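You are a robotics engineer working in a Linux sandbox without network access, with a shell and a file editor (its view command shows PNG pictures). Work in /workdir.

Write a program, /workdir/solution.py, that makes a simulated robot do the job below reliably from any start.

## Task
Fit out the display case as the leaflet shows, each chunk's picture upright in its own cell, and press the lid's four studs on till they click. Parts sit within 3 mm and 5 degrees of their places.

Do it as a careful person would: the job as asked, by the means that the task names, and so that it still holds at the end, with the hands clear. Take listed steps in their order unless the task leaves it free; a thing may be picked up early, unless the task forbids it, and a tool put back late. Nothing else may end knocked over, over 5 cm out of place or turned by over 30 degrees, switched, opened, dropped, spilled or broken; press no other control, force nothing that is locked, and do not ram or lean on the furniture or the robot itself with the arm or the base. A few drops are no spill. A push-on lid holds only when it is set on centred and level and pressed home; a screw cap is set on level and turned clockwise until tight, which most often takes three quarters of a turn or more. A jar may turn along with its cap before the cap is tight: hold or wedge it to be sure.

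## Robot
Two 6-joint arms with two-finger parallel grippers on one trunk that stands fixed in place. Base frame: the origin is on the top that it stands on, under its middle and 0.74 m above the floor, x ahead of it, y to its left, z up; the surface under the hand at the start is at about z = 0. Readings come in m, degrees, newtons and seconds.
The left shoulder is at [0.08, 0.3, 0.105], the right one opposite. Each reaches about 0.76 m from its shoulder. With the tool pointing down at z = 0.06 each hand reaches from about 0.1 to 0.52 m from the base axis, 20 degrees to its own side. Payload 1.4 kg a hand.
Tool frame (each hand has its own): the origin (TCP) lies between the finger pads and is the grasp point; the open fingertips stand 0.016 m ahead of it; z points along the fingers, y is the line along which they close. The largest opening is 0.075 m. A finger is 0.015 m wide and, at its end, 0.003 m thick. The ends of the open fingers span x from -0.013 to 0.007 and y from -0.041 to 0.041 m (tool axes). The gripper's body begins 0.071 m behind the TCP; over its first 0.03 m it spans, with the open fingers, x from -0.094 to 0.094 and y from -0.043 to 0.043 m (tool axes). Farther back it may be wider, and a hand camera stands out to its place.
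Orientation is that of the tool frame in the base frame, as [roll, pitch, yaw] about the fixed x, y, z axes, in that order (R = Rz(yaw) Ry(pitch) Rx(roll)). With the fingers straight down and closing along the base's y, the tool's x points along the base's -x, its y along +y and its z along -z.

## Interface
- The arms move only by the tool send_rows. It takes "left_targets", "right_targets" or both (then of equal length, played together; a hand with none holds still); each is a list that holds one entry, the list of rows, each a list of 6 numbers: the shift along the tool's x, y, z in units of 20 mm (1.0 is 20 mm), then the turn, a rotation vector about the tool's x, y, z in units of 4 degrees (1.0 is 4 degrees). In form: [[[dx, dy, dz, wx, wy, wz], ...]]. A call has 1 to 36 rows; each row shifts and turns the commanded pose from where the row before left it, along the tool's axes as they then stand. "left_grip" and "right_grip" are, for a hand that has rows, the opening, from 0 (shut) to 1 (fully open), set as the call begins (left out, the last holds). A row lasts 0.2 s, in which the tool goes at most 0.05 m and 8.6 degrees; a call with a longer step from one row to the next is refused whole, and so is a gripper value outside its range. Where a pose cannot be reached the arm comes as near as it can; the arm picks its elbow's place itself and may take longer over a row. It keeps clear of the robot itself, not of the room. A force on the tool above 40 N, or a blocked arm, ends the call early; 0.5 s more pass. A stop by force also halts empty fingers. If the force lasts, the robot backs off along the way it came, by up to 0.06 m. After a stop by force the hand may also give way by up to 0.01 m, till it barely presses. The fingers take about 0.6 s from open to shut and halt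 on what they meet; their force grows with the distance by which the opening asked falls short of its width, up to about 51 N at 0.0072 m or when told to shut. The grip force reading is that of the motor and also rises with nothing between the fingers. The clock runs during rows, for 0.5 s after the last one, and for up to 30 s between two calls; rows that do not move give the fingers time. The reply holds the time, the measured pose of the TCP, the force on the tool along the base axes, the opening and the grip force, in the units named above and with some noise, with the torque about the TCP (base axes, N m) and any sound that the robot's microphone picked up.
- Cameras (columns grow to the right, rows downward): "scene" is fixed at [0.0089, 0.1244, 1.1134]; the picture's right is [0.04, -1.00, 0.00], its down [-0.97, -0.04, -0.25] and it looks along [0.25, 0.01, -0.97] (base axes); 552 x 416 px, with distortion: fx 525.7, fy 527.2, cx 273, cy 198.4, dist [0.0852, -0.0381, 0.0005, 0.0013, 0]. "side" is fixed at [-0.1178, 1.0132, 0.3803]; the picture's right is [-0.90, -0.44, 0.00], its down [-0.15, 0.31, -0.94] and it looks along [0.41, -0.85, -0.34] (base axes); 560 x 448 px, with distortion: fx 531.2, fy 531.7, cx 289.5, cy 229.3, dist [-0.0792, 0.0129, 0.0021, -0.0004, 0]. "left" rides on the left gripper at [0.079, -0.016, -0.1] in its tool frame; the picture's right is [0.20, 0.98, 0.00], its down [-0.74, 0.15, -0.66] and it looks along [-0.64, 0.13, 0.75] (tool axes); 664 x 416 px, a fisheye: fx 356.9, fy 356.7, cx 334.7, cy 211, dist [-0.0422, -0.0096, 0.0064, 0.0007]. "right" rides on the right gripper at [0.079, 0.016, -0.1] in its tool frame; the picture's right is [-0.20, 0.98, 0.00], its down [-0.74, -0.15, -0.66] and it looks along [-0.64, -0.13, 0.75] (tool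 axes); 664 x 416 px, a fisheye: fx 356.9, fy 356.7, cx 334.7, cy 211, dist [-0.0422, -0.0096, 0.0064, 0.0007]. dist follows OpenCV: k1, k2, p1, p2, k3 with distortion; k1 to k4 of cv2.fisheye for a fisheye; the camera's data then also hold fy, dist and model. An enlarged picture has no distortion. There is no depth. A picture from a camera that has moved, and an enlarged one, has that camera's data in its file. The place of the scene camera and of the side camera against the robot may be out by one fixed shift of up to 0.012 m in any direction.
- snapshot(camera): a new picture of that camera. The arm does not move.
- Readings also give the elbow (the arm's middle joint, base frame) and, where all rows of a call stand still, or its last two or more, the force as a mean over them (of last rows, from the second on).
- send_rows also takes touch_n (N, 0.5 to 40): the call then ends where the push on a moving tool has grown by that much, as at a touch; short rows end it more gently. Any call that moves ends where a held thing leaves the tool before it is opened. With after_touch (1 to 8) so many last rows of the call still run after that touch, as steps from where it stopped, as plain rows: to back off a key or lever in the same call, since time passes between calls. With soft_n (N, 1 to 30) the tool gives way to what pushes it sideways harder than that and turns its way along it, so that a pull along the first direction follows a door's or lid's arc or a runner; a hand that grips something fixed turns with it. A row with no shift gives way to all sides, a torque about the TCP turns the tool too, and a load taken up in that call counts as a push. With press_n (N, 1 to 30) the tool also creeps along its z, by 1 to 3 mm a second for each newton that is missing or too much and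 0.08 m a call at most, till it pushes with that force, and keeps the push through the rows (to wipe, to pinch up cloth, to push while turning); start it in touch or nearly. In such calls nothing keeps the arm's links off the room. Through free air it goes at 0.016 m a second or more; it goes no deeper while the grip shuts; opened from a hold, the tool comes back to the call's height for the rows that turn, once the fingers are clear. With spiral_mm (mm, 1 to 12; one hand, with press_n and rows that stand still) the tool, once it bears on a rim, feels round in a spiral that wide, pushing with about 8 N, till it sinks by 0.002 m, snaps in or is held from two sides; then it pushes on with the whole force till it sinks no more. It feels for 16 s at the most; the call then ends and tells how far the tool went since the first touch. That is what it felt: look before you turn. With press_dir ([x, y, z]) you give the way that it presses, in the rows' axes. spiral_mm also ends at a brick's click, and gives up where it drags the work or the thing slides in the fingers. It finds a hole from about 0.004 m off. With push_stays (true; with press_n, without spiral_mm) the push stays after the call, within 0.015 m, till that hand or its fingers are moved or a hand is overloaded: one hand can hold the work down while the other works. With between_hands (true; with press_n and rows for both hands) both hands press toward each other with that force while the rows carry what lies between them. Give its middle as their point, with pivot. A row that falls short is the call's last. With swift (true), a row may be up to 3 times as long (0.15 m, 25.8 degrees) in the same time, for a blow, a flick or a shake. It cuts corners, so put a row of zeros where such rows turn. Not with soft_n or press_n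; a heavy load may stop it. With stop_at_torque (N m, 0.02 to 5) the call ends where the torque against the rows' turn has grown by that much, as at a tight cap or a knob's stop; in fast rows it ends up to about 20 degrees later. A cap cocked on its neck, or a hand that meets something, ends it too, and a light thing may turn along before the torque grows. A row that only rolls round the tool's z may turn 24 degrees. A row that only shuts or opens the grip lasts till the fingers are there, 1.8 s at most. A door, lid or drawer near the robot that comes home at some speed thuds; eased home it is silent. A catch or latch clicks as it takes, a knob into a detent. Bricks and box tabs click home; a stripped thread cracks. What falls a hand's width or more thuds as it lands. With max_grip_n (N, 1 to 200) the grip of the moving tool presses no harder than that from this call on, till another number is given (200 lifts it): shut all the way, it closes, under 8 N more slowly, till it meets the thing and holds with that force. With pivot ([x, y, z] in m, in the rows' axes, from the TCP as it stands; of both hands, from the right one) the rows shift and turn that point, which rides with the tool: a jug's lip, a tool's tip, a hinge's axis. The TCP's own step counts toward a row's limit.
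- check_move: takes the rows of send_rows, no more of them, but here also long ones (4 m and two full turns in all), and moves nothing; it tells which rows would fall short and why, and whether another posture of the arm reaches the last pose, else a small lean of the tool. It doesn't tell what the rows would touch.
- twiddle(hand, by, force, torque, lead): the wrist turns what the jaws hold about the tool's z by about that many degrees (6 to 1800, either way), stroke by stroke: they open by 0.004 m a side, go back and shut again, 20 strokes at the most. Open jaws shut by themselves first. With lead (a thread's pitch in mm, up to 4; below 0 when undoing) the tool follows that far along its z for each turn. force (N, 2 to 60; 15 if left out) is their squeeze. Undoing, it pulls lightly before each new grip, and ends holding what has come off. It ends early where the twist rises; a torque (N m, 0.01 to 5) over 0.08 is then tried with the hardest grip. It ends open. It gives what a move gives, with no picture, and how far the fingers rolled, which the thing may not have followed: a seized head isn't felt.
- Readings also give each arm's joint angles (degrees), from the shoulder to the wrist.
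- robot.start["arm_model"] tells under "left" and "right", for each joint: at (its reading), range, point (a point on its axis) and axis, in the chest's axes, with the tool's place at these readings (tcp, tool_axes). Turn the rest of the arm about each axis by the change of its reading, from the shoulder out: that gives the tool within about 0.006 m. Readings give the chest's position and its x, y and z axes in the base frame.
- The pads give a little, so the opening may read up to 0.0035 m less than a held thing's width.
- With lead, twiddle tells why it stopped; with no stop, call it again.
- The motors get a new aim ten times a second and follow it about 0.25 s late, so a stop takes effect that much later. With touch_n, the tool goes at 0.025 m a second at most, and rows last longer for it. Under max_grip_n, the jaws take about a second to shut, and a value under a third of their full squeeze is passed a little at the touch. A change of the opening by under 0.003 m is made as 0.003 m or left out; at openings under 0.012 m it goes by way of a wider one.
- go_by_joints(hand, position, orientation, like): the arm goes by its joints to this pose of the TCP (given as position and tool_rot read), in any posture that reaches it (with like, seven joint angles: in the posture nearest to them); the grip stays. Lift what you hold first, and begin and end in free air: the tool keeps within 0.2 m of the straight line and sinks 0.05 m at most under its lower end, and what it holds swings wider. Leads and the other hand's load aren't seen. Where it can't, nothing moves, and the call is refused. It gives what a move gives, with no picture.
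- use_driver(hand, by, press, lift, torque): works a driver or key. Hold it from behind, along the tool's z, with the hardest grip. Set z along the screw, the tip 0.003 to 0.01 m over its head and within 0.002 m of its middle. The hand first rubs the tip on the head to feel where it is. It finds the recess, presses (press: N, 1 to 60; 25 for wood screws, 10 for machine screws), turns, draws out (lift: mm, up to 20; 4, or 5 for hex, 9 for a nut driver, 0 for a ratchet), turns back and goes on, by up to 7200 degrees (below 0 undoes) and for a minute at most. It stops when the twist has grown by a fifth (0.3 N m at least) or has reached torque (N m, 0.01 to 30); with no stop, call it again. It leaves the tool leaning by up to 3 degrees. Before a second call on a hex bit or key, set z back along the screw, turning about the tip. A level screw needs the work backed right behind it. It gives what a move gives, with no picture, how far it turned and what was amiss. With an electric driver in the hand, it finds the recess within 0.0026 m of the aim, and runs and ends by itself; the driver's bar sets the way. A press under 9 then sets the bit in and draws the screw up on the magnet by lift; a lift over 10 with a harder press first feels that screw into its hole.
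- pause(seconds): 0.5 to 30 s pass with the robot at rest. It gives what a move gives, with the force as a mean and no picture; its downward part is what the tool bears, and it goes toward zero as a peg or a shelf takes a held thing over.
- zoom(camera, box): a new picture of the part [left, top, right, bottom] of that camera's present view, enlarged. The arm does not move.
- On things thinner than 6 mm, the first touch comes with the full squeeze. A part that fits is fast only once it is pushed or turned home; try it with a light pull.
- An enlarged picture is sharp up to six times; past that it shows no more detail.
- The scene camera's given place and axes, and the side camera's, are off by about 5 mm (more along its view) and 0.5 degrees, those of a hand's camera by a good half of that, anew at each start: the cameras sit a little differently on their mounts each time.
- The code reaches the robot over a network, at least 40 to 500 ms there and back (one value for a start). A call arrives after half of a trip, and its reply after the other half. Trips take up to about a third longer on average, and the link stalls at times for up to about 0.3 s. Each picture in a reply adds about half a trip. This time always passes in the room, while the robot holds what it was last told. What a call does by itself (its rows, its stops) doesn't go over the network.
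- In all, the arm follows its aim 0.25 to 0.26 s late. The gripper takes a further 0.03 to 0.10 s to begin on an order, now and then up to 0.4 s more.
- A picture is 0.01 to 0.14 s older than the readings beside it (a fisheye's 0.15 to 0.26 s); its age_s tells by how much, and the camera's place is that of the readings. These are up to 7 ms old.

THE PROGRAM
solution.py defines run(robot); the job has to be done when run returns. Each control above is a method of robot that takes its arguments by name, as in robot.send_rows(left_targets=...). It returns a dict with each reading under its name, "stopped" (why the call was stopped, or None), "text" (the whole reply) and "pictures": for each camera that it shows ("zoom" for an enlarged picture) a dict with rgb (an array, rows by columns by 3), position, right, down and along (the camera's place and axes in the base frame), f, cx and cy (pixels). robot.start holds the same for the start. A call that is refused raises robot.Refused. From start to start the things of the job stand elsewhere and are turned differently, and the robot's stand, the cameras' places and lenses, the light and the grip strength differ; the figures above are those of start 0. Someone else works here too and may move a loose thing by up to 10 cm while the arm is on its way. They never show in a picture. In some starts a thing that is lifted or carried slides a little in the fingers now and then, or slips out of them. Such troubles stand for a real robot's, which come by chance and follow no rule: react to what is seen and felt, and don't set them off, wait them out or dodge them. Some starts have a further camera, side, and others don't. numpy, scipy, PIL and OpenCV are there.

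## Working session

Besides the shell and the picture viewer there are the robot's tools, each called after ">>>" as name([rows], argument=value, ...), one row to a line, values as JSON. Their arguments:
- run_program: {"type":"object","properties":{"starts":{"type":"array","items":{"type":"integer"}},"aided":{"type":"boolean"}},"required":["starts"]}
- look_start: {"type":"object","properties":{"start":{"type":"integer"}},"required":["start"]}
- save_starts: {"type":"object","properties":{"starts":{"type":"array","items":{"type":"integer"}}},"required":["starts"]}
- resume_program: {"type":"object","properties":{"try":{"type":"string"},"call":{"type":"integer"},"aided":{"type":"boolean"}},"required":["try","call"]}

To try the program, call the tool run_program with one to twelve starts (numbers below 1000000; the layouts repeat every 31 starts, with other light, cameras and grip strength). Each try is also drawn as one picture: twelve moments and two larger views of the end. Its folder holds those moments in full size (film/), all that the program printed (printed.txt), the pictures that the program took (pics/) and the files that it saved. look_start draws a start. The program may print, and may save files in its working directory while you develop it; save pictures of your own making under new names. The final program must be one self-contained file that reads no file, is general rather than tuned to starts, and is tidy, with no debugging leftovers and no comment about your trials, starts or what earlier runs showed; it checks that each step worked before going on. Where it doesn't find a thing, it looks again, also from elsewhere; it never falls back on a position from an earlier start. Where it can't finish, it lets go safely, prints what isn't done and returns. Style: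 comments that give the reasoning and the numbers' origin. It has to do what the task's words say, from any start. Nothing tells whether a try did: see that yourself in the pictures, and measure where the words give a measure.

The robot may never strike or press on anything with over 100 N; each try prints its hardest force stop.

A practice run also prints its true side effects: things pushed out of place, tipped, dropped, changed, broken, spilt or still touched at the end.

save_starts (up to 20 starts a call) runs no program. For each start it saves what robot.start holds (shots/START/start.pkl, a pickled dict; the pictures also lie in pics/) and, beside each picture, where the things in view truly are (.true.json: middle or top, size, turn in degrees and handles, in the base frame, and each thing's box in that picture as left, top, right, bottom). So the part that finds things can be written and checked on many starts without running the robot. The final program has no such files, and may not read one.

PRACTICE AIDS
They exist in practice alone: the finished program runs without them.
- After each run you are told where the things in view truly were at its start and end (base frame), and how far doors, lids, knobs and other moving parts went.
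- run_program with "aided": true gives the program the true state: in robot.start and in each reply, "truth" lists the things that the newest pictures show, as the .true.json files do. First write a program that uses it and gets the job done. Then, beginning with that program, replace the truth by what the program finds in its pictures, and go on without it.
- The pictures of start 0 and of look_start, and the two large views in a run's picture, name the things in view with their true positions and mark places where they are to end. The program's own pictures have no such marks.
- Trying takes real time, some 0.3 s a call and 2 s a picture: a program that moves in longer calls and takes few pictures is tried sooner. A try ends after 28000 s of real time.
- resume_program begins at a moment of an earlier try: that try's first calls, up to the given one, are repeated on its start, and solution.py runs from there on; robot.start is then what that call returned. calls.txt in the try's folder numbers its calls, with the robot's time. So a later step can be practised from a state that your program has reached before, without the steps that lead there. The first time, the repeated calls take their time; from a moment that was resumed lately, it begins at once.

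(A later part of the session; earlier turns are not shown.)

```bash
cd /workdir && wc -l src/* && cat build.sh && cat src/90_job.py
```

```text
     9 src/00_head.py
   105 src/10_geom.py
    80 src/20_picture.py
   216 src/30_shapes.py
   251 src/40_models.py
   167 src/45_find.py
    55 src/50_kin.py
    70 src/55_hand.py
    89 src/60_belief.py
   200 src/65_arm.py
   406 src/70_room.py
   197 src/80_parts.py
   680 src/90_job.py
  2525 total
#!/bin/bash
# build.sh final | exp-name
cd /workdir
if [ "$1" = final ]; then cat src/*.py | grep -v '^ *trace(' > ${2:-solution.py}; python -m py_compile ${2:-solution.py}
else cat src/*.py exp/trace.py exp/$1.py > solution.py; python -m py_compile solution.py; fi
# ---------------------------------------------------------------- the job

DETOUR = 2.5        # the cost of putting a part down and taking it anew; a hand tilted by 22 degrees costs 1

# How a divider is threaded in: one end is dipped and rubbed till it finds its slot; pushed to that slot's back, it sets
# the other end right. Key rows: number, shift lengthwise, each end's height over the rim (mm), how widely each is rubbed.
THREADING = np.array([(0, 0, 6, 6, 0, 0), (4, 2.5, 2, 12, 0, 0), (9, 2.5, -2, 9, 0.3, 0), (15, 2.5, -3, 8, 1, 0),
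                      (24, 2.5, -4, 7, 1, 0), (28, 2, -7, 6, 0.3, 0), (35, -3, -7, 6, 0.3, 0), (38, -3.5, -7, 2, 0, 0),
                      (43, -4, -7, -2, 0, 0.3), (49, -4, -7, -3, 0, 1), (58, -4, -7, -4, 0, 1), (64, -1, -8, -8, 0, 0)])


class Job(Room):
    def __init__(self, robot):
        super().__init__(robot)
        self.case = case = Case(self.belief, "case", None)
        self.leaflet, self.rack = Leaflet(self.belief, "leaflet", LEAFLET), Rack(self.belief, "rack", None)
        self.dividers = [LongDivider("long divider", case, pose(FLOOR * UP), self.rack, RACK_SEATS[0])]
        self.dividers += [ShortDivider(f"short divider {k}", case, standing(x * CELL_PITCH, 0, np.pi / 2, FLOOR),
                                       self.rack, RACK_SEATS[k]) for k, x in enumerate((0, -1, 1), 1)]
        self.chunks = [ChunkPart(colour, case, standing((k % 4 - 1.5) * CELL_PITCH, (0.5 - k // 4) * ROW_PITCH, 0, FLOOR))
                       for k, colour in enumerate(CHUNKS)]
        self.lid, self.studs = LidPart("lid", case, pose(RIM * UP)), []
        for k, place in enumerate(PINS, 1):
            pin = Pin(self.belief, "pin", PIN)
            pin.reset(case, pose(place), spread(0.2 * MM, 0.1 * DEG))
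            self.studs.append(Stud(f"stud {k}", pin, pose(LID_THICKNESS * UP)))
        self.parts = self.dividers + self.chunks + [self.lid] + self.studs      # in the leaflet's order
        self.regroup()
        self.things = [self.case, self.leaflet, self.rack] + self.parts
        self.front_known = False

    def regroup(self):
        """A divider that is not being dealt with counts as a part of the rack or case that it stands in."""
        for holder, shape in (self.rack, rack_shape), (self.case, case_shape):
            holder.shape = shape([(d.shape, d.local) for d in self.dividers if d.parent is holder and not d.known])

    # ---- finding things

    def survey(self):
        for arm in self.arms:
            self.calibrate_camera(arm)
        picture = self.overview()
        self.search([thing for thing in self.things if thing not in self.dividers], picture)
        if self.case.known:
            self.read_nameplate(picture)

    def search(self, wanted, picture, area=TABLE):
        """Find these things in a picture and, as long as any is missing, through the hands' cameras."""
        unseen = from_above(picture, 0, 0.04, np.clip(area, *self.mat))[0].reshape(-1, 3)
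        for _ in range(10):
            wanted = [thing for thing in wanted if not self.find(thing, picture, area)]
            if not wanted or not len(unseen):
                break
            picture, shown = self.look_from_elsewhere(unseen)
            if picture is None:
                break
            unseen = unseen[~shown]
        return not wanted

    def read_nameplate(self, picture):
        """Settle which long side is the front, if either shows well: the brass plate is yellower than the wood beside it."""
        picture.T, eye = self.cameras[picture.camera].T, (inverse(self.case.T) @ picture.T)[:3, 3]
        side = np.sign(eye[1])
        x = np.r_[np.arange(-38, 39, 2), np.arange(55, 94, 2), np.arange(-93, -54, 2)]
        points = carry(self.case.T, box(x, [72 * side], (14, 17, 20)))
        uv = picture.pixel(points)
        shows = picture.inside(uv) & ~self.hidden(picture.camera, points, self.solids([self.case], self.arms))
        plate = np.repeat(np.abs(x) < 45, 3)
        if unit(eye - [0, 0.072 * side, 0])[1] * side < 0.3 or min(shows[plate].mean(), shows[~plate].mean()) < 0.3:
            return
        blue = tint(picture.sample(uv))[:, 1]
        yellower = np.median(blue[shows & ~plate]) - np.median(blue[shows & plate])
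        trace("nameplate", picture.camera, side, yellower)
        self.front_known = yellower > 0.25 or abs(yellower) < 0.08
        if self.front_known and (yellower > 0.25) == (side > 0):
            self.case.local = self.case.local @ HALF_TURN
            self.belief.loosen(self.case, np.zeros((6, 6)), [-1, -1, 1, -1, -1, 1])

    def find_front(self):
        points = box(range(-75, 76, 15), (-72, 72), (17,))
        for _ in range(4):
            if self.front_known:
                return
            picture, shown = self.look_from_elsewhere(carry(self.case.T, points), np.outer(np.sign(points[:, 1]), self.case.T[:3, 1]))
            if picture is None:
                break
            if self.track(self.case, picture):
                self.read_nameplate(picture)
                points = points[~shown]
            else:
                self.find_again(self.case)
        if not self.front_known:
            raise Setback("the nameplate was not seen")

    def track(self, thing, picture):
        """Measure a thing where it is expected, or else a good way around there."""
        slacks = (spread([size, size, 0], [0, 0, size / thing.shape.radius]) for size in (0.3 * MM, 8 * MM))
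        return self.measure(thing, picture, *(in_own_axes(thing.T, slack) for slack in slacks))

    def find_again(self, thing):
        """Look for a thing that is not where it was: nearby first, then all over the table."""
        near = thing.surroundings()
        corners = block(near[:, 0], near[:, 1], (0, 0.04))
        for arm in self.arms:
            if not arm.load:
                self.park(arm, np.vstack([circle(share * (0.15 + thing.reach), 0) for share in (0.1, 0.25, 0.4, 0.6, 1)]) + thing.T[:3, 3])
        if not self.search([thing], self.close_up("scene", corners), near) and not self.search([thing], self.sharp_scene()):
            thing.handled = thing in self.parts         # something may have knocked it over
            raise Setback(f"the {thing.name} was not found")

    def sight(self, thing, picture):
        """Measure a thing on the table from the hand. If it has been moved, find it and have the step planned anew."""
        expected = thing.T
        if not self.track(thing, picture) and not self.find(thing, picture, thing.surroundings()):
            self.find_again(thing)
            raise Setback(f"the {thing.name} was not where it had been")
        self.expect(thing, expected)

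    def expect(self, thing, T):
        if length(apart(T, thing.T)[:3]) > 0.025 or lean_of(inverse(T) @ thing.T) > 25 * DEG:
            raise Setback(f"the {thing.name} was not where it had been")

    # ---- choosing hand and grip

    def rate(self, part, arm, T, rise, gap):
        """For each of these tool poses, the cost of holding the part there and of getting there from above."""
        cost = arm.strain(T) + arm.strain(over(T, rise)) + arm.strain(T + pose(rise * UP) - np.eye(4)) / 9
        able = np.flatnonzero(np.isfinite(cost))
        for poses, least, plenty in ((T, 0.3 * MM, 3 * MM), (over(T, rise), 3 * MM, 0.02)) if len(able) else ():
            room = self.clearance(arm, joints_for(arm.side, poses[able]), gap, without=[part], beside=[])
            cost[able] += np.where(room > least, 2 * np.maximum(1 - room / plenty, 0) ** 2, np.inf)
        return cost

    def rise_of(self, part):
        return part.depth if part.handled else 0.02 if part.shape.radius > 0.05 else 0.004

    def seat_costs(self, part):
        """For each hand and each grip on the upright part, the cost of bringing it to its seat."""
        lie, costs = part.upright, []
        for arm in self.arms:
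            seats = [part.seat] if part in self.studs else part.seats
            each = np.array([self.rate(part, arm, part.site.T @ seat @ lie.grips, part.depth, lie.width[1] + MM) for seat in seats])
            if part in self.studs:      # round, so any grip at the same tilt serves for all
                each = np.tile(each.reshape(len(part.seats), -1), len(part.seats))
            costs.append(each.min(0) + 0.5 * lie.costs)
        return np.array(costs)

    def onward_costs(self, part):
        """For each hand and each grip on a part as it lies, the cost of going on from there."""
        if isinstance(part.lie, Tipped):
            return np.array([[0 if part.lie.can_roll(grip) else np.inf for grip in part.lie.grips]] * 2)
        seating = self.seat_costs(part)
        if part.lie is part.upright:
            return seating
        passing = [(taking_over(grip, part.upright.grips) + part.upright.costs).min() for grip in part.lie.grips]
        return passing + np.minimum(seating.min(1, keepdims=True)[::-1], DETOUR)        # the other hand then fits it

    def plan(self, part):
        """The hand, grip and opening to take a part with and, if it cannot well go on from there,
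        the pose on the table to bring it to first: from there it is taken anew, by either hand. None if no grip fits."""
        lie, onward = part.lie, self.onward_costs(part)
        for opening in lie.opening, lie.width[1] + MM:
            taking = np.array([self.rate(part, arm, part.T @ lie.grips, self.rise_of(part), opening) + lie.costs for arm in self.arms])
            if np.isfinite(taking.min()):
                break
        else:
            return None
        direct = taking + onward
        relay = direct.min() > taking.min() + DETOUR and self.relay(
            part, (lie.T @ lie.grips, taking), (lie.T @ lie.grips, onward + lie.costs), direct.min() - DETOUR)
        if not relay and np.isinf(direct.min()):
            raise Setback(f"no hand can bring the {part.name} to its seat")
        k, g, spot = relay or (*np.unravel_index(direct.argmin(), direct.shape), None)
        trace("plan", part.name, "at", part.T[:3, 3], "taking %.2f direct %.2f" % (taking[k, g], direct.min()), self.arms[k].side, "tilt %.0f" % (180 - lean_of(part.T @ lie.grips[g]) / DEG), None if spot is None else spot[:2, 3])
        return self.arms[k], lie.grips[g], opening, spot @ lie.T if relay else None

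    def relay(self, part, leaving, retaking, bound=np.inf):
        """The cheapest hand, grip and spot on the mat to leave a part at for taking it anew, if any is under the bound.
        Each of the two is given as tool poses over the spot, and their costs so far for each hand."""
        if np.isinf(leaving[1].min() + retaking[1].min()):
            return None
        spots, crowding = self.free_spots(part)
        rough, best = crowding.copy(), None
        for grips, costs in leaving, retaking:
            useful = costs < costs.min() + 1.0
            rough += np.hstack([arm.strain(spots[:, None] @ grips[some]) + cost[some]
                                for arm, some, cost in zip(self.arms, useful, costs)]).min(1)
        for count, s in enumerate(np.argsort(rough)[:150]):
            if rough[s] >= bound or (count > 8 and bound < rough[s] + 0.5):
                break
            first, second = (costs + [self.rate(part, arm, spots[s] @ grips, 0.02, part.lie.opening) for arm in self.arms]
                             for grips, costs in (leaving, retaking))
            if first.min() + second.min() + crowding[s] < bound:
                bound, best = first.min() + second.min() + crowding[s], (*np.unravel_index(first.argmin(), first.shape), spots[s])
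        return best

    def free_spots(self, part):
        """Poses on the mat where a part could be put down, and a cost for being near other things or far off."""
        turns = range(0, 360, 30) if part not in self.studs else range(0, 360, 45)
        spots = np.array([standing(x, y, yaw * DEG) for x in np.arange(0.15, 0.5, 0.035)
                          for y in np.arange(-0.49, 0.6, 0.035) for yaw in turns])
        way = np.linalg.norm(spots[:, None, :2, 3] - [part.T[:2, 3], self.case.T[:2, 3]], axis=2)
        foot = np.unique((carry(part.lie.T, part.shape.spread_points(1, 0.035)) * [1, 1, 0]).round(6), axis=0) + 2 * MM * UP
        points = foot @ spots[:, :3, :3].transpose(0, 2, 1) + spots[:, None, :3, 3]
        room = np.minimum(points[..., :2] - self.mat[0], self.mat[1] - points[..., :2]).min((1, 2))
        for shape, T in self.solids([part]):
            near = (room > 0.02) & (np.linalg.norm(spots[:, :3, 3] - carry(T, shape.middle), axis=1) < shape.radius + part.shape.radius + 0.05)
            room[near] = np.minimum(room[near], shape.clearance(T, points[near]).min(1))
        free = room > 0.02
        return spots[free], (np.maximum(1 - room / 0.05, 0) + 0.5 * way.sum(1))[free]

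    # ---- taking, handing over and putting down

    def take(self, arm, part, grip, opening):
        rise = self.rise_of(part)
        self.travel(arm, joints_for(arm.side, over(part.T @ grip, rise)), opening)
        self.sight_part(arm, part)
        # A second look with the fingertips just above the part leaves only a short way to go blind.
        T = part.T @ grip
        clear = carry(part.lie.T, part.shape.corners)[:, 2].max() + 8 * MM - ((part.lie.T @ grip)[2, 3] - 0.016)
        near = shifted(T, min(rise, clear) * UP + max(clear - rise, 0) * T[:3, 2] / T[2, 2])
        arm.move(near)
        self.sight_part(arm, part)
        if part in self.studs:
            self.track(part, self.close_up(arm.side, carry(part.T, STUD.corners)))
        T = part.T @ grip
        arm.move(shifted(T, min(rise, clear) * UP), T, step=0.008)
        held = self.close_on(arm, part, part.lie, grip)
        arm.withdraw(rise)
        if not held:
            raise Setback(f"the fingers missed the {part.name}")

    def close_on(self, arm, part, lie, grip):
        """Shut the fingers on a part. If they do not meet it, they open again."""
        T, opening = part.T @ grip, arm.gap
        if length(apart(arm.T, T)[:3]) > 1.2 * MM:
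            arm.move(T)
        trace("at grasp", apart(arm.T, T) / U_)
        arm.grip(0)
        part.handled = True
        if not lie.width[0] - 2 * MM < arm.gap < lie.width[1] + 2 * MM:
            arm.grip(opening)
            self.belief.loosen(part, in_own_axes(part.T, spread([5 * MM, 5 * MM, 0], [0, 0, 0.1])))
            return False
        part.ride_on(arm)
< truncated lines 266-398 >
...         if arm in self.arms:
                self.set_aside(arm)
            if not part.known:
                self.find_again(part)
            plan = self.plan(part)
            if not plan:
                self.drag_clear(part)
                continue
            arm, grip, opening, rest = plan
            T = np.array([at @ grip for at in (part.T, rest) if at is not None])
            if self.may_go(arm, *T, *over(T, self.rise_of(part))):
                self.take(arm, part, grip, opening)
                if rest is not None:
                    self.put_down(arm, rest)
        raise Setback(f"no grip on the {part.name} served")

    # ---- fitting

    def tool_at(self, part, seat, height=0.0):
        return part.site.T @ shifted(seat, height * UP) @ inverse(part.local)

    def off_seat(self, part, seat):
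        """How far each corner of a part is from its place (n x 3, in the case's axes)."""
        return carry(inverse(part.site.T) @ part.T, part.shape.corners) - carry(seat, part.shape.corners)

    def see_both(self, arm):
        """Measure the case and the held part. A stud has but a millimetre to spare, so it and its pin are enlarged."""
        part, picture = arm.load, self.picture(arm.side)
        self.sight(self.case, picture)
        if part in self.studs:
            picture = self.close_up(arm.side, np.vstack([carry(T, STUD.corners) for T in (part.T, part.site.T)]))
            self.measure(part.site, picture, spread([MM, MM, 0], 0))
        self.see_load(arm, picture)

    def line_up(self, arm, seat, height, tolerance):
        """Hold the part that high over its seat, looking and correcting until it is within the tolerance."""
        part = arm.load
        for attempt in range(6):
            arm.settle(self.tool_at(part, seat, height))
            self.see_both(arm)
            off = self.off_seat(part, seat)
            trace("line up", as_six(inverse(seat) @ inverse(part.site.T) @ part.T) / U_, np.abs(off[:, :2]).max() / MM)
            if np.abs(off[:, :2]).max() < tolerance + attempt * 0.25 * MM:
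                return
        raise Setback(f"the {part.name} could not be lined up")

    def bring(self, arm):
        """Carry the held part to over the handiest of its seats."""
        part, costs = arm.load, []
        for seat in part.seats:
            T = np.array([self.tool_at(part, seat), over(self.tool_at(part, seat), part.depth)])
            costs.append(arm.strain(T).sum())
            if np.isfinite(costs[-1]):
                room = self.clearance(arm, joints_for(arm.side, T), arm.gap + 4 * MM, without=[part], beside=[])
                costs[-1] += 2 * (np.maximum(1 - room / [3 * MM, 0.02], 0) ** 2).sum()
        for k in np.argsort(costs):
            T = self.tool_at(part, part.seats[k])
            if costs[k] < 16 and self.may_go(arm, T, over(T, part.depth)):
                self.travel(arm, joints_for(arm.side, over(T, part.depth)))
                self.see_both(arm)
                return part.seats[k]
        raise Setback(f"the {part.name} cannot be fitted as it is held")

    def press(self, arm, force, commands=(), **options):
        down = unit((inverse(arm.command) @ arm.commands_near([shifted(arm.T, -5 * MM * UP)])[0])[:3, 3])
        arm.send([*commands] + [arm.command] * (3 if commands else 7), press_n=force, press_dir=down.tolist(), **options)
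        if force > 6:       # or else the joints would stay wound up, and spring when the fingers open
            self.press(arm, 1.5)

    def wiggle(self, arm, size, rows, sink=0.0):
        """Commands that rub the held part's ends to and fro, each at its own pace, so that each passes over
        its slot or pin. The joints' friction swallows up to 2 mm of each stroke."""
        part, poses = arm.load, []
        for k in range(1, rows + 1):
            one, other, lengthwise = size * min((k + 3) / 16, 1, (rows - k) / 4) * np.sin(np.array([1.57, 1.1, 0.45]) * k)
            change = standing(lengthwise, (one + other) / 2, (one - other) / (2 * part.shape.high[0]), -sink * (k / rows) ** 0.6)
            poses.append(part.T @ change @ inverse(part.local))
        self.case.loosen([MM, MM, 0], [0, 0, 0.3 * DEG])
        return arm.commands_near(poses)

    def threading(self, arm, seat, size):
        """Commands that lead a divider into its slots, the end nearer to the hand first."""
        part, poses = arm.load, []
        end, span = -np.sign(inverse(part.local)[0, 3]), 2 * part.shape.high[0]
        for k in range(1, int(THREADING[-1, 0]) + 1):
            along, *heights = (np.interp(k, THREADING[:, 0], keys) * MM for keys in THREADING.T[1:4])
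            swings = [np.interp(k, THREADING[:, 0], keys) * size * np.sin(1.25 * k) for keys in THREADING.T[4:]]
            T = standing(end * along, np.mean(swings), end * (swings[1] - swings[0]) / span, DIVIDER_HEIGHT + np.mean(heights))
            poses.append(self.tool_at(part, seat @ T @ pose(R=about(1, end * (heights[0] - heights[1]) / span))))
        self.case.loosen([MM, MM, 0], [0, 0, 0.3 * DEG])
        return arm.commands_near(poses)

    def let_go(self, arm):
        part = arm.load
        arm.grip(arm.gap + 6 * MM if part in self.dividers + self.chunks else part.lie.opening)
        arm.load = None
        part.ride_on(part.site)
        part.loosen(MM, MM / part.shape.radius)
        arm.withdraw(part.depth)

    def height_over(self, part, seat):
        return self.off_seat(part, seat)[:, 2].mean()

    def slot_in(self, arm, seat, depth):
        """For a divider, which goes that deep into its slots with half a millimetre to spare, and for the lid, which
        goes over its pins. The first stretch is slow: an end that ran ahead would tip the part and jam it."""
        part = arm.load
        for size in np.array([1.5, 2, 2.5, 3.5]) * MM:
            self.line_up(arm, seat, depth + 6 * MM, 1.2 * MM)
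            if part in self.dividers:
                arm.send(self.threading(arm, seat, size + 1.5 * MM))
            else:
                arm.move(self.tool_at(part, seat, depth + 2 * MM), free=False)
                arm.send(self.wiggle(arm, size, 36, sink=8 * MM))
            trace("shallow", as_six(inverse(seat) @ inverse(self.case.T) @ part.T) / U_)
            self.press(arm, 4, self.wiggle(arm, 1.5 * MM, 18))
            self.see_both(arm)
            trace("after wiggle", as_six(inverse(seat) @ inverse(self.case.T) @ part.T) / U_)
            if self.height_over(part, seat) < 2.5 * MM + depth / 5:
                return self.press(arm, 12)
            self.level(arm, seat @ pose((0, 6 * MM, depth)))
        raise Setback(f"the {part.name} did not go down into its seat")

    def level(self, arm, rest):
        """Press a part that may have tipped in the fingers down just beside its seat, where it comes to lie level."""
        part = arm.load
        sunk = max(-self.height_over(part, rest), 0) + 5 * MM
        arm.move(shifted(arm.T, 2 * sunk * UP), self.tool_at(part, rest, sunk), step=0.008)
        self.press(arm, 6, [arm.command] * 12)
        part.loosen([MM, 0, 2 * MM], [0, 6 * DEG, 0])
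        trace("level", as_six(inverse(rest) @ inverse(self.case.T) @ part.T) / U_)
        part.assume(part.site, rest, [0.1, 0.1, 0.3 * MM], [1.0, 0.1 * DEG, 1.0])
        arm.move(shifted(arm.T, 6 * MM * UP))

    def set_in(self, arm, seat):
        """Lower a chunk into its cell. If it drifts as it touches down, aim off by that and try again."""
        part, drift = arm.load, np.zeros(3)
        arm.move(self.tool_at(part, seat, part.depth))
        self.see_both(arm)
        arm.move(self.tool_at(part, seat, part.depth), self.tool_at(part, seat, 6 * MM))
        for _ in range(3):
            self.line_up(arm, shifted(seat, -drift), 2.5 * MM, 1 * MM)
            self.press(arm, 2)
            self.see_both(arm)
            off = self.off_seat(part, seat) * [1, 1, 0]
            trace("down", as_six(inverse(seat) @ inverse(part.site.T) @ part.T) / U_)
            if np.abs(off).max() < 1.3 * MM:
                return
            drift += 0.6 * off.mean(0)

    def click_on(self, arm, seat):
        """On top of its pin a stud stands 8.5 mm over its seat; slipped over it, 4 mm."""
        stud, clicks = arm.load, arm.clicks
        for _ in range(3):
            arm.move(self.tool_at(stud, seat, 0.028))       # from this high, all of the pin shows
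            self.see_both(arm)
            self.line_up(arm, seat, 0.013, 0.5 * MM)
            arm.move(self.tool_at(stud, seat, 0.010), free=False)
            self.press(arm, 3)
            trace("touch", as_six(inverse(seat) @ inverse(stud.site.T) @ stud.T) / U_)
            if self.height_over(stud, seat) > 5.5 * MM:
                self.press(arm, 8, spiral_mm=3)
            trace("sought", as_six(inverse(seat) @ inverse(stud.site.T) @ stud.T) / U_)
            if self.height_over(stud, seat) < 5.8 * MM or arm.clicks > clicks:
                self.press(arm, 20)         # pushed much harder, it slides in the fingers
                stud.clicked = arm.clicks > clicks
                return
            arm.move(shifted(arm.T, 0.012 * UP))
        raise Setback(f"the {stud.name} did not go over its pin")

    def press_home(self, stud):
        """Press a stud that needs more than a grip can give with the shut fingertips, as upright as may be."""
        costs = np.array([self.rate(stud, arm, stud.site.T @ stud.seat, stud.depth, 0) + 3 * stud.costs for arm in self.arms])
        k, g = np.unravel_index(costs.argmin(), costs.shape)
        if np.isinf(costs[k, g]):
            raise Setback(f"no hand can press the {stud.name}")
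        arm, R = self.arms[k], (stud.site.T @ stud.grips[g])[:3, :3]
        tip, clicks = np.array([np.clip(0.75 - 60 * R[2, 0], -4, 5), 0, 15.5]) * MM, arm.clicks      # their lowest point

        def tool(height):
            return pose(carry(stud.site.T @ stud.seat, (0.016 + height) * UP) - R @ tip, R)

        self.travel(arm, joints_for(arm.side, tool(0.03)), 0)
        self.sight_part(arm, stud)
        for _ in range(2):
            arm.settle(tool(9 * MM))
            self.sight(self.case, self.picture(arm.side))
        self.press(arm, 4)
        trace("thumb", apart(tool(0), arm.T) / U_)
        for leeway in 4 * MM, 7 * MM:
            if arm.clicks == clicks and length(apart(tool(2 * MM), arm.T)[:3]) < leeway:
                self.press(arm, 30)
        stud.clicked = arm.clicks > clicks
        arm.move(shifted(arm.T, 0.03 * UP))
        if not stud.clicked:
            raise Setback(f"the {stud.name} did not click")

    def place(self, part):
        if part in self.dividers and part.parent is self.rack:
            part.known = True
            self.regroup()
        arm = self.fetch(part)
        seat = self.bring(arm)
        if part in self.chunks:
            self.set_in(arm, seat)
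        elif part in self.studs:
            self.click_on(arm, seat)
        else:
            self.slot_in(arm, seat, PIN_TOP - RIM if part is self.lid else DIVIDER_HEIGHT)
        self.let_go(arm)
        picture = self.picture(arm.side)
        self.sight(self.case, picture)
        # The hand has felt all but a chunk go home, so a poor view of them is no cause for doubt.
        seen = self.track(part, picture) or part not in self.chunks
        trace("left", self, part, seat)
        if not part.clicked and (not seen or (np.abs(self.off_seat(part, seat)) > part.tolerance).any()):
            raise Setback(f"the {part.name} does not sit in its place")
        part.fitted = True
        if part not in self.chunks:         # its seat holds it more exactly than it can be seen
            part.reset(part.site, seat, spread([0.3 * MM, 0.3 * MM, 2 * MM if part in self.studs else 0], 0.2 * DEG))
        if part in self.dividers:
            part.known = False
            self.regroup()

    def inspect_chunks(self):
        """Before the lid goes on, look the chunks over; one that has strayed from its place is to be set anew."""
        unseen = list(self.chunks)
        for _ in range(3):
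            picture, shown = self.look_from_elsewhere(np.array([carry(chunk.T, CHUNK_HEIGHT * UP) for chunk in unseen]))
            if picture is None:
                return
            self.sight(self.case, picture)
            for chunk in list(itertools.compress(unseen, shown)):
                if self.track(chunk, picture):
                    unseen.remove(chunk)
                    off = apart(chunk.seat, chunk.local)
                    trace("inspected", chunk.name, off / U_)
                    chunk.fitted = length(off[:2]) < 2.7 * MM and abs(off[5]) < 4.5 * DEG
            if not unseen:
                return

    def install(self, part):
        if not part.fitted and not part.clicked:
            self.place(part)
        if part in self.studs and not part.clicked:
            self.press_home(part)

    # ---- getting over setbacks

    def back_off(self):
        """Raise the hands, and note if one has lost what it held."""
        for arm in self.arms:
            if arm.has_lost_load():
                arm.load.rest_at(standing(*arm.load.T[:2, 3]), 0.1, 1.0, arm.load.upright)
                arm.load.known, arm.load = False, None
            if arm.T[2, 3] < CARRY_HEIGHT - 0.02:
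                with contextlib.suppress(Setback):
                    arm.withdraw(0.03)

    def persist(self, step, *args):
        """Try a step again after each setback; after every second one, with the part gripped anew."""
        for attempt in range(16):
            try:
                if attempt:
                    self.back_off()
                for arm in self.arms:
                    if arm.load and attempt % 2 == 0:
                        self.set_aside(arm)
                return step(*args)
            except (Setback, self.robot.Refused) as setback:
                reason = str(setback)
                trace("setback", reason, self)
        raise Setback(reason)

    def work(self):
        self.persist(self.survey)
        self.persist(self.find_front)
        for part in self.parts:
            if part is self.lid:
                self.persist(self.inspect_chunks)
                for chunk in self.chunks:
                    self.persist(self.install, chunk)
            self.persist(self.install, part)

    def finish(self):
        """Let go of anything still held, fold the arms away, and tell what is left to do."""
        for arm in self.arms:
            with contextlib.suppress(Setback):
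                self.persist(self.park, arm)
        return [part.name for part in self.parts if not (part.clicked if part in self.studs else part.fitted)]


def run(robot):
    job = Job(robot)
    try:
        job.work()
    except Setback as setback:
        print(f"Giving up: {setback}.")
        job.back_off()
    undone = job.finish()
    print("Not fitted: " + ", ".join(undone) if undone else "The display case is fitted out and its studs have clicked.")
```

```bash
cd /workdir && sed -n 262,402p src/90_job.py
```

```text
    def see_load(self, arm, picture):
        """Measure how the part lies in the hand, where it may have slid. Where the fingers hide it, their gap must do."""
        part = arm.load
        if arm.has_lost_load():
            raise Setback(f"the {part.name} has slipped from the hand")
        own = adjoint(inverse(part.local))
        self.measure(part, picture, *(own @ spread(np.array([size, 0.1, size]) * MM, np.array([0.1, 1.2 * size, 0.1]) * DEG) @ own.T
                                      for size in (0.5, 4)))
        trace("in hand", part.name, as_six(part.local) / U_)

    def put_down(self, arm, rest):
        part = arm.load
        self.travel(arm, joints_for(arm.side, over(rest @ inverse(part.local), 0.02)))
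        self.see_load(arm, self.picture(arm.side))
        T = rest @ inverse(part.local)
        arm.move(shifted(T, 0.02 * UP), shifted(T, 3 * MM * UP), step=0.008, free=False)
        self.press(arm, 2)
        arm.grip(part.lie.opening)
        arm.load, off = None, apart(rest, part.T) * [1, 1, 0, 0, 0, 1]
        part.rest_at(advanced(rest, off), 2 * MM, 2 * MM / part.shape.radius)
        part.known = part.lie is part.upright
        arm.withdraw(0.02)

    def set_aside(self, arm):
        """Put down what a hand holds where it can best go on to its seat; a tipped part is rolled over, if it can be."""
        part, grip = arm.load, inverse(arm.load.local)
        only_this = np.array([[0 if one is arm else np.inf] for one in self.arms])
        retaking = part.upright.grips, np.minimum(self.seat_costs(part), 20) + part.upright.costs
        rests = [part.lie.rolled(grip)] * 3 if isinstance(part.lie, Tipped) else []
        for rest in rests + [part.lie.T] * 3:
            jutting = max(MM - carry(rest @ grip, finger_corners(part.lie.opening, 1)[0])[:, 2].min(), 0)
            relay = self.relay(part, (shifted(rest @ grip, (jutting + MM) * UP)[None], only_this), retaking)
            if relay and self.may_go(arm, relay[2] @ rest @ grip):
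                return self.put_down(arm, relay[2] @ rest)
        raise Setback(f"there is no spot to put the {part.name} on")

    def drag_clear(self, part):
        """Draw a part that lies too close to something for any grip into the open, under the shut fingertips."""
        lie, height = part.lie, carry(part.lie.T, part.shape.corners)[:, 2].max() * UP
        costs = np.array([self.rate(part, arm, shifted(part.T, height) @ lie.grips, 0.03, 0) + 3 * lie.costs for arm in self.arms])
        k, g = np.unravel_index(costs.argmin(), costs.shape)
        if np.isinf(costs[k, g]):
            part.known = False
            raise Setback(f"no hand can reach the {part.name}")
        arm, in_doubt = self.arms[k], part.in_doubt
        self.travel(arm, joints_for(arm.side, over(shifted(part.T, height) @ lie.grips[g], 0.03)), lie.opening)
        self.sight_part(arm, part)
        if in_doubt:            # seen from close by, it may turn out to have room after all
            return
        ways = np.vstack([circle(far * MM, 0, 16) for far in (5, 10, 15, 22, 30)])
        points = carry(part.T, part.shape.spread_points(1)) + ways[:, None] + 0.014 * UP
        room = np.min([np.minimum(shape.clearance(T, points), 0.02) for shape, T in self.solids([part])], 0)
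        way = ways[np.argmin(((0.02 - room) ** 2).mean(1))]
        T = shifted(part.T, height) @ lie.grips[g]
        arm.move(shifted(T, 0.03 * UP), shifted(T, 4 * MM * UP), step=0.008, gap=0)
        self.press(arm, 2)
        self.press(arm, 2, arm.commands_near([shifted(arm.T, share * way) for share in np.linspace(0.1, 1.1, 12)]))
        trace("dragged", way / MM, apart(T, arm.T) / U_)
        part.rest_at(shifted(part.T, way), 0.01, 0.2)
        part.known = False
        arm.withdraw(0.03)

    def meeting(self, giver):
        """A pose in the air to hold a part out in, and the grip with which the other hand is to take it there."""
        part, taker, back = giver.load, self.other(giver), pose(-0.08 * UP)
        draws = np.random.default_rng(0).uniform([0.18, -0.15, 0.13, -np.pi, -0.9, -1.5], [0.48, 0.15, 0.3, np.pi, 0.9, 1.5], (20000, 6))
        poses = np.tile(np.eye(4), (len(draws), 1, 1))
        poses[:, :3, 3], poses[:, :3, :3] = draws[:, :3], about(2, draws[:, 3]) @ about(1, draws[:, 4]) @ about(0, draws[:, 5])

        def cost(arm, T):       # a camera that looks down sees the part against the mat
            return arm.strain(T) + arm.strain(T @ back) + 2 * (T @ arm.camera.local)[..., 2, 2]

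        giving = cost(giver, poses @ inverse(part.local)) + 3 * draws[:, 2]
        poses, giving, grips = poses[np.argsort(giving)[:2000]], np.sort(giving)[:2000], part.upright.grips
        seating = np.minimum(self.seat_costs(part)[self.arms.index(taker)], 2 * DETOUR) + part.upright.costs
        costs = giving[:, None] + cost(taker, poses[:, None] @ grips) + seating + taking_over(inverse(part.local), grips)
        for index in np.argsort(costs, None)[:min(600, np.isfinite(costs).sum())]:
            T, grip = poses[index // len(grips)], grips[index % len(grips)]
            gives, takes = joints_for(giver.side, T @ inverse(part.local)), joints_for(taker.side, T @ grip @ [np.eye(4), back])
            if (self.clearance(taker, takes, part.upright.opening, without=[part], beside=giver.solids(gives)) > [0.007, 0.02]).all():
                if self.clearance(giver, gives[None], giver.gap, (part, part.local), beside=[])[0] > 0.025:
                    trace("meeting", costs.ravel()[index], as_six(T) / U_, gives / DEG, takes[0] / DEG)
                    return gives, takes[1], grip
        raise Setback(f"the hands cannot meet to pass the {part.name}")

    def hand_over(self, giver):
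        """Pass a divider that is held by its edges to the other hand, which takes it by its faces."""
        part, taker = giver.load, self.other(giver)
        gives, waits, grip = self.meeting(giver)
        self.travel(giver, gives)
        self.see_load(giver, self.picture(giver.side))
        self.travel(taker, waits, 0.03)
        try:
            for back in 0.06, 0.035, 0:
                if not self.measure(part, self.picture(taker.side), spread(0.5 * MM, 0.5 * DEG), spread(3 * MM, 3 * DEG)):
                    giver.shunned.append(gives)
                    raise Setback(f"the {taker.side} hand did not see the {part.name}")
                taker.move(part.T @ grip @ pose(-max(back, 0.03) * UP), part.T @ grip @ pose(-back * UP), step=0.008)
            if not self.close_on(taker, part, part.upright, grip):
                raise Setback(f"the fingers missed the {part.name}")
            giver.load = None
            giver.grip(part.flat.opening)
        finally:
            free = taker if giver.load else giver
            free.move(free.T @ pose(-0.07 * UP))
        return taker

    def fetch(self, part):
        """Get a part into a hand that can bring it to its seat."""
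        for _ in range(16):
            arm = self.hand_of(part)
            if arm in self.arms and part.lie is part.upright:
                return arm
            if arm in self.arms and part in self.dividers:
                return self.hand_over(arm)
            if arm in self.arms:
                self.set_aside(arm)
            if not part.known:
                self.find_again(part)
            plan = self.plan(part)
            if not plan:
                self.drag_clear(part)
                continue
            arm, grip, opening, rest = plan
            T = np.array([at @ grip for at in (part.T, rest) if at is not None])
            if self.may_go(arm, *T, *over(T, self.rise_of(part))):
                self.take(arm, part, grip, opening)
                if rest is not None:
                    self.put_down(arm, rest)
        raise Setback(f"no grip on the {part.name} served")

    # ---- fitting

    def tool_at(self, part, seat, height=0.0):
        return part.site.T @ shifted(seat, height * UP) @ inverse(part.local)

    def off_seat(self, part, seat):
        """How far each corner of a part is from its place (n x 3, in the case's axes)."""
        return carry(inverse(part.site.T) @ part.T, part.shape.corners) - carry(seat, part.shape.corners)
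```

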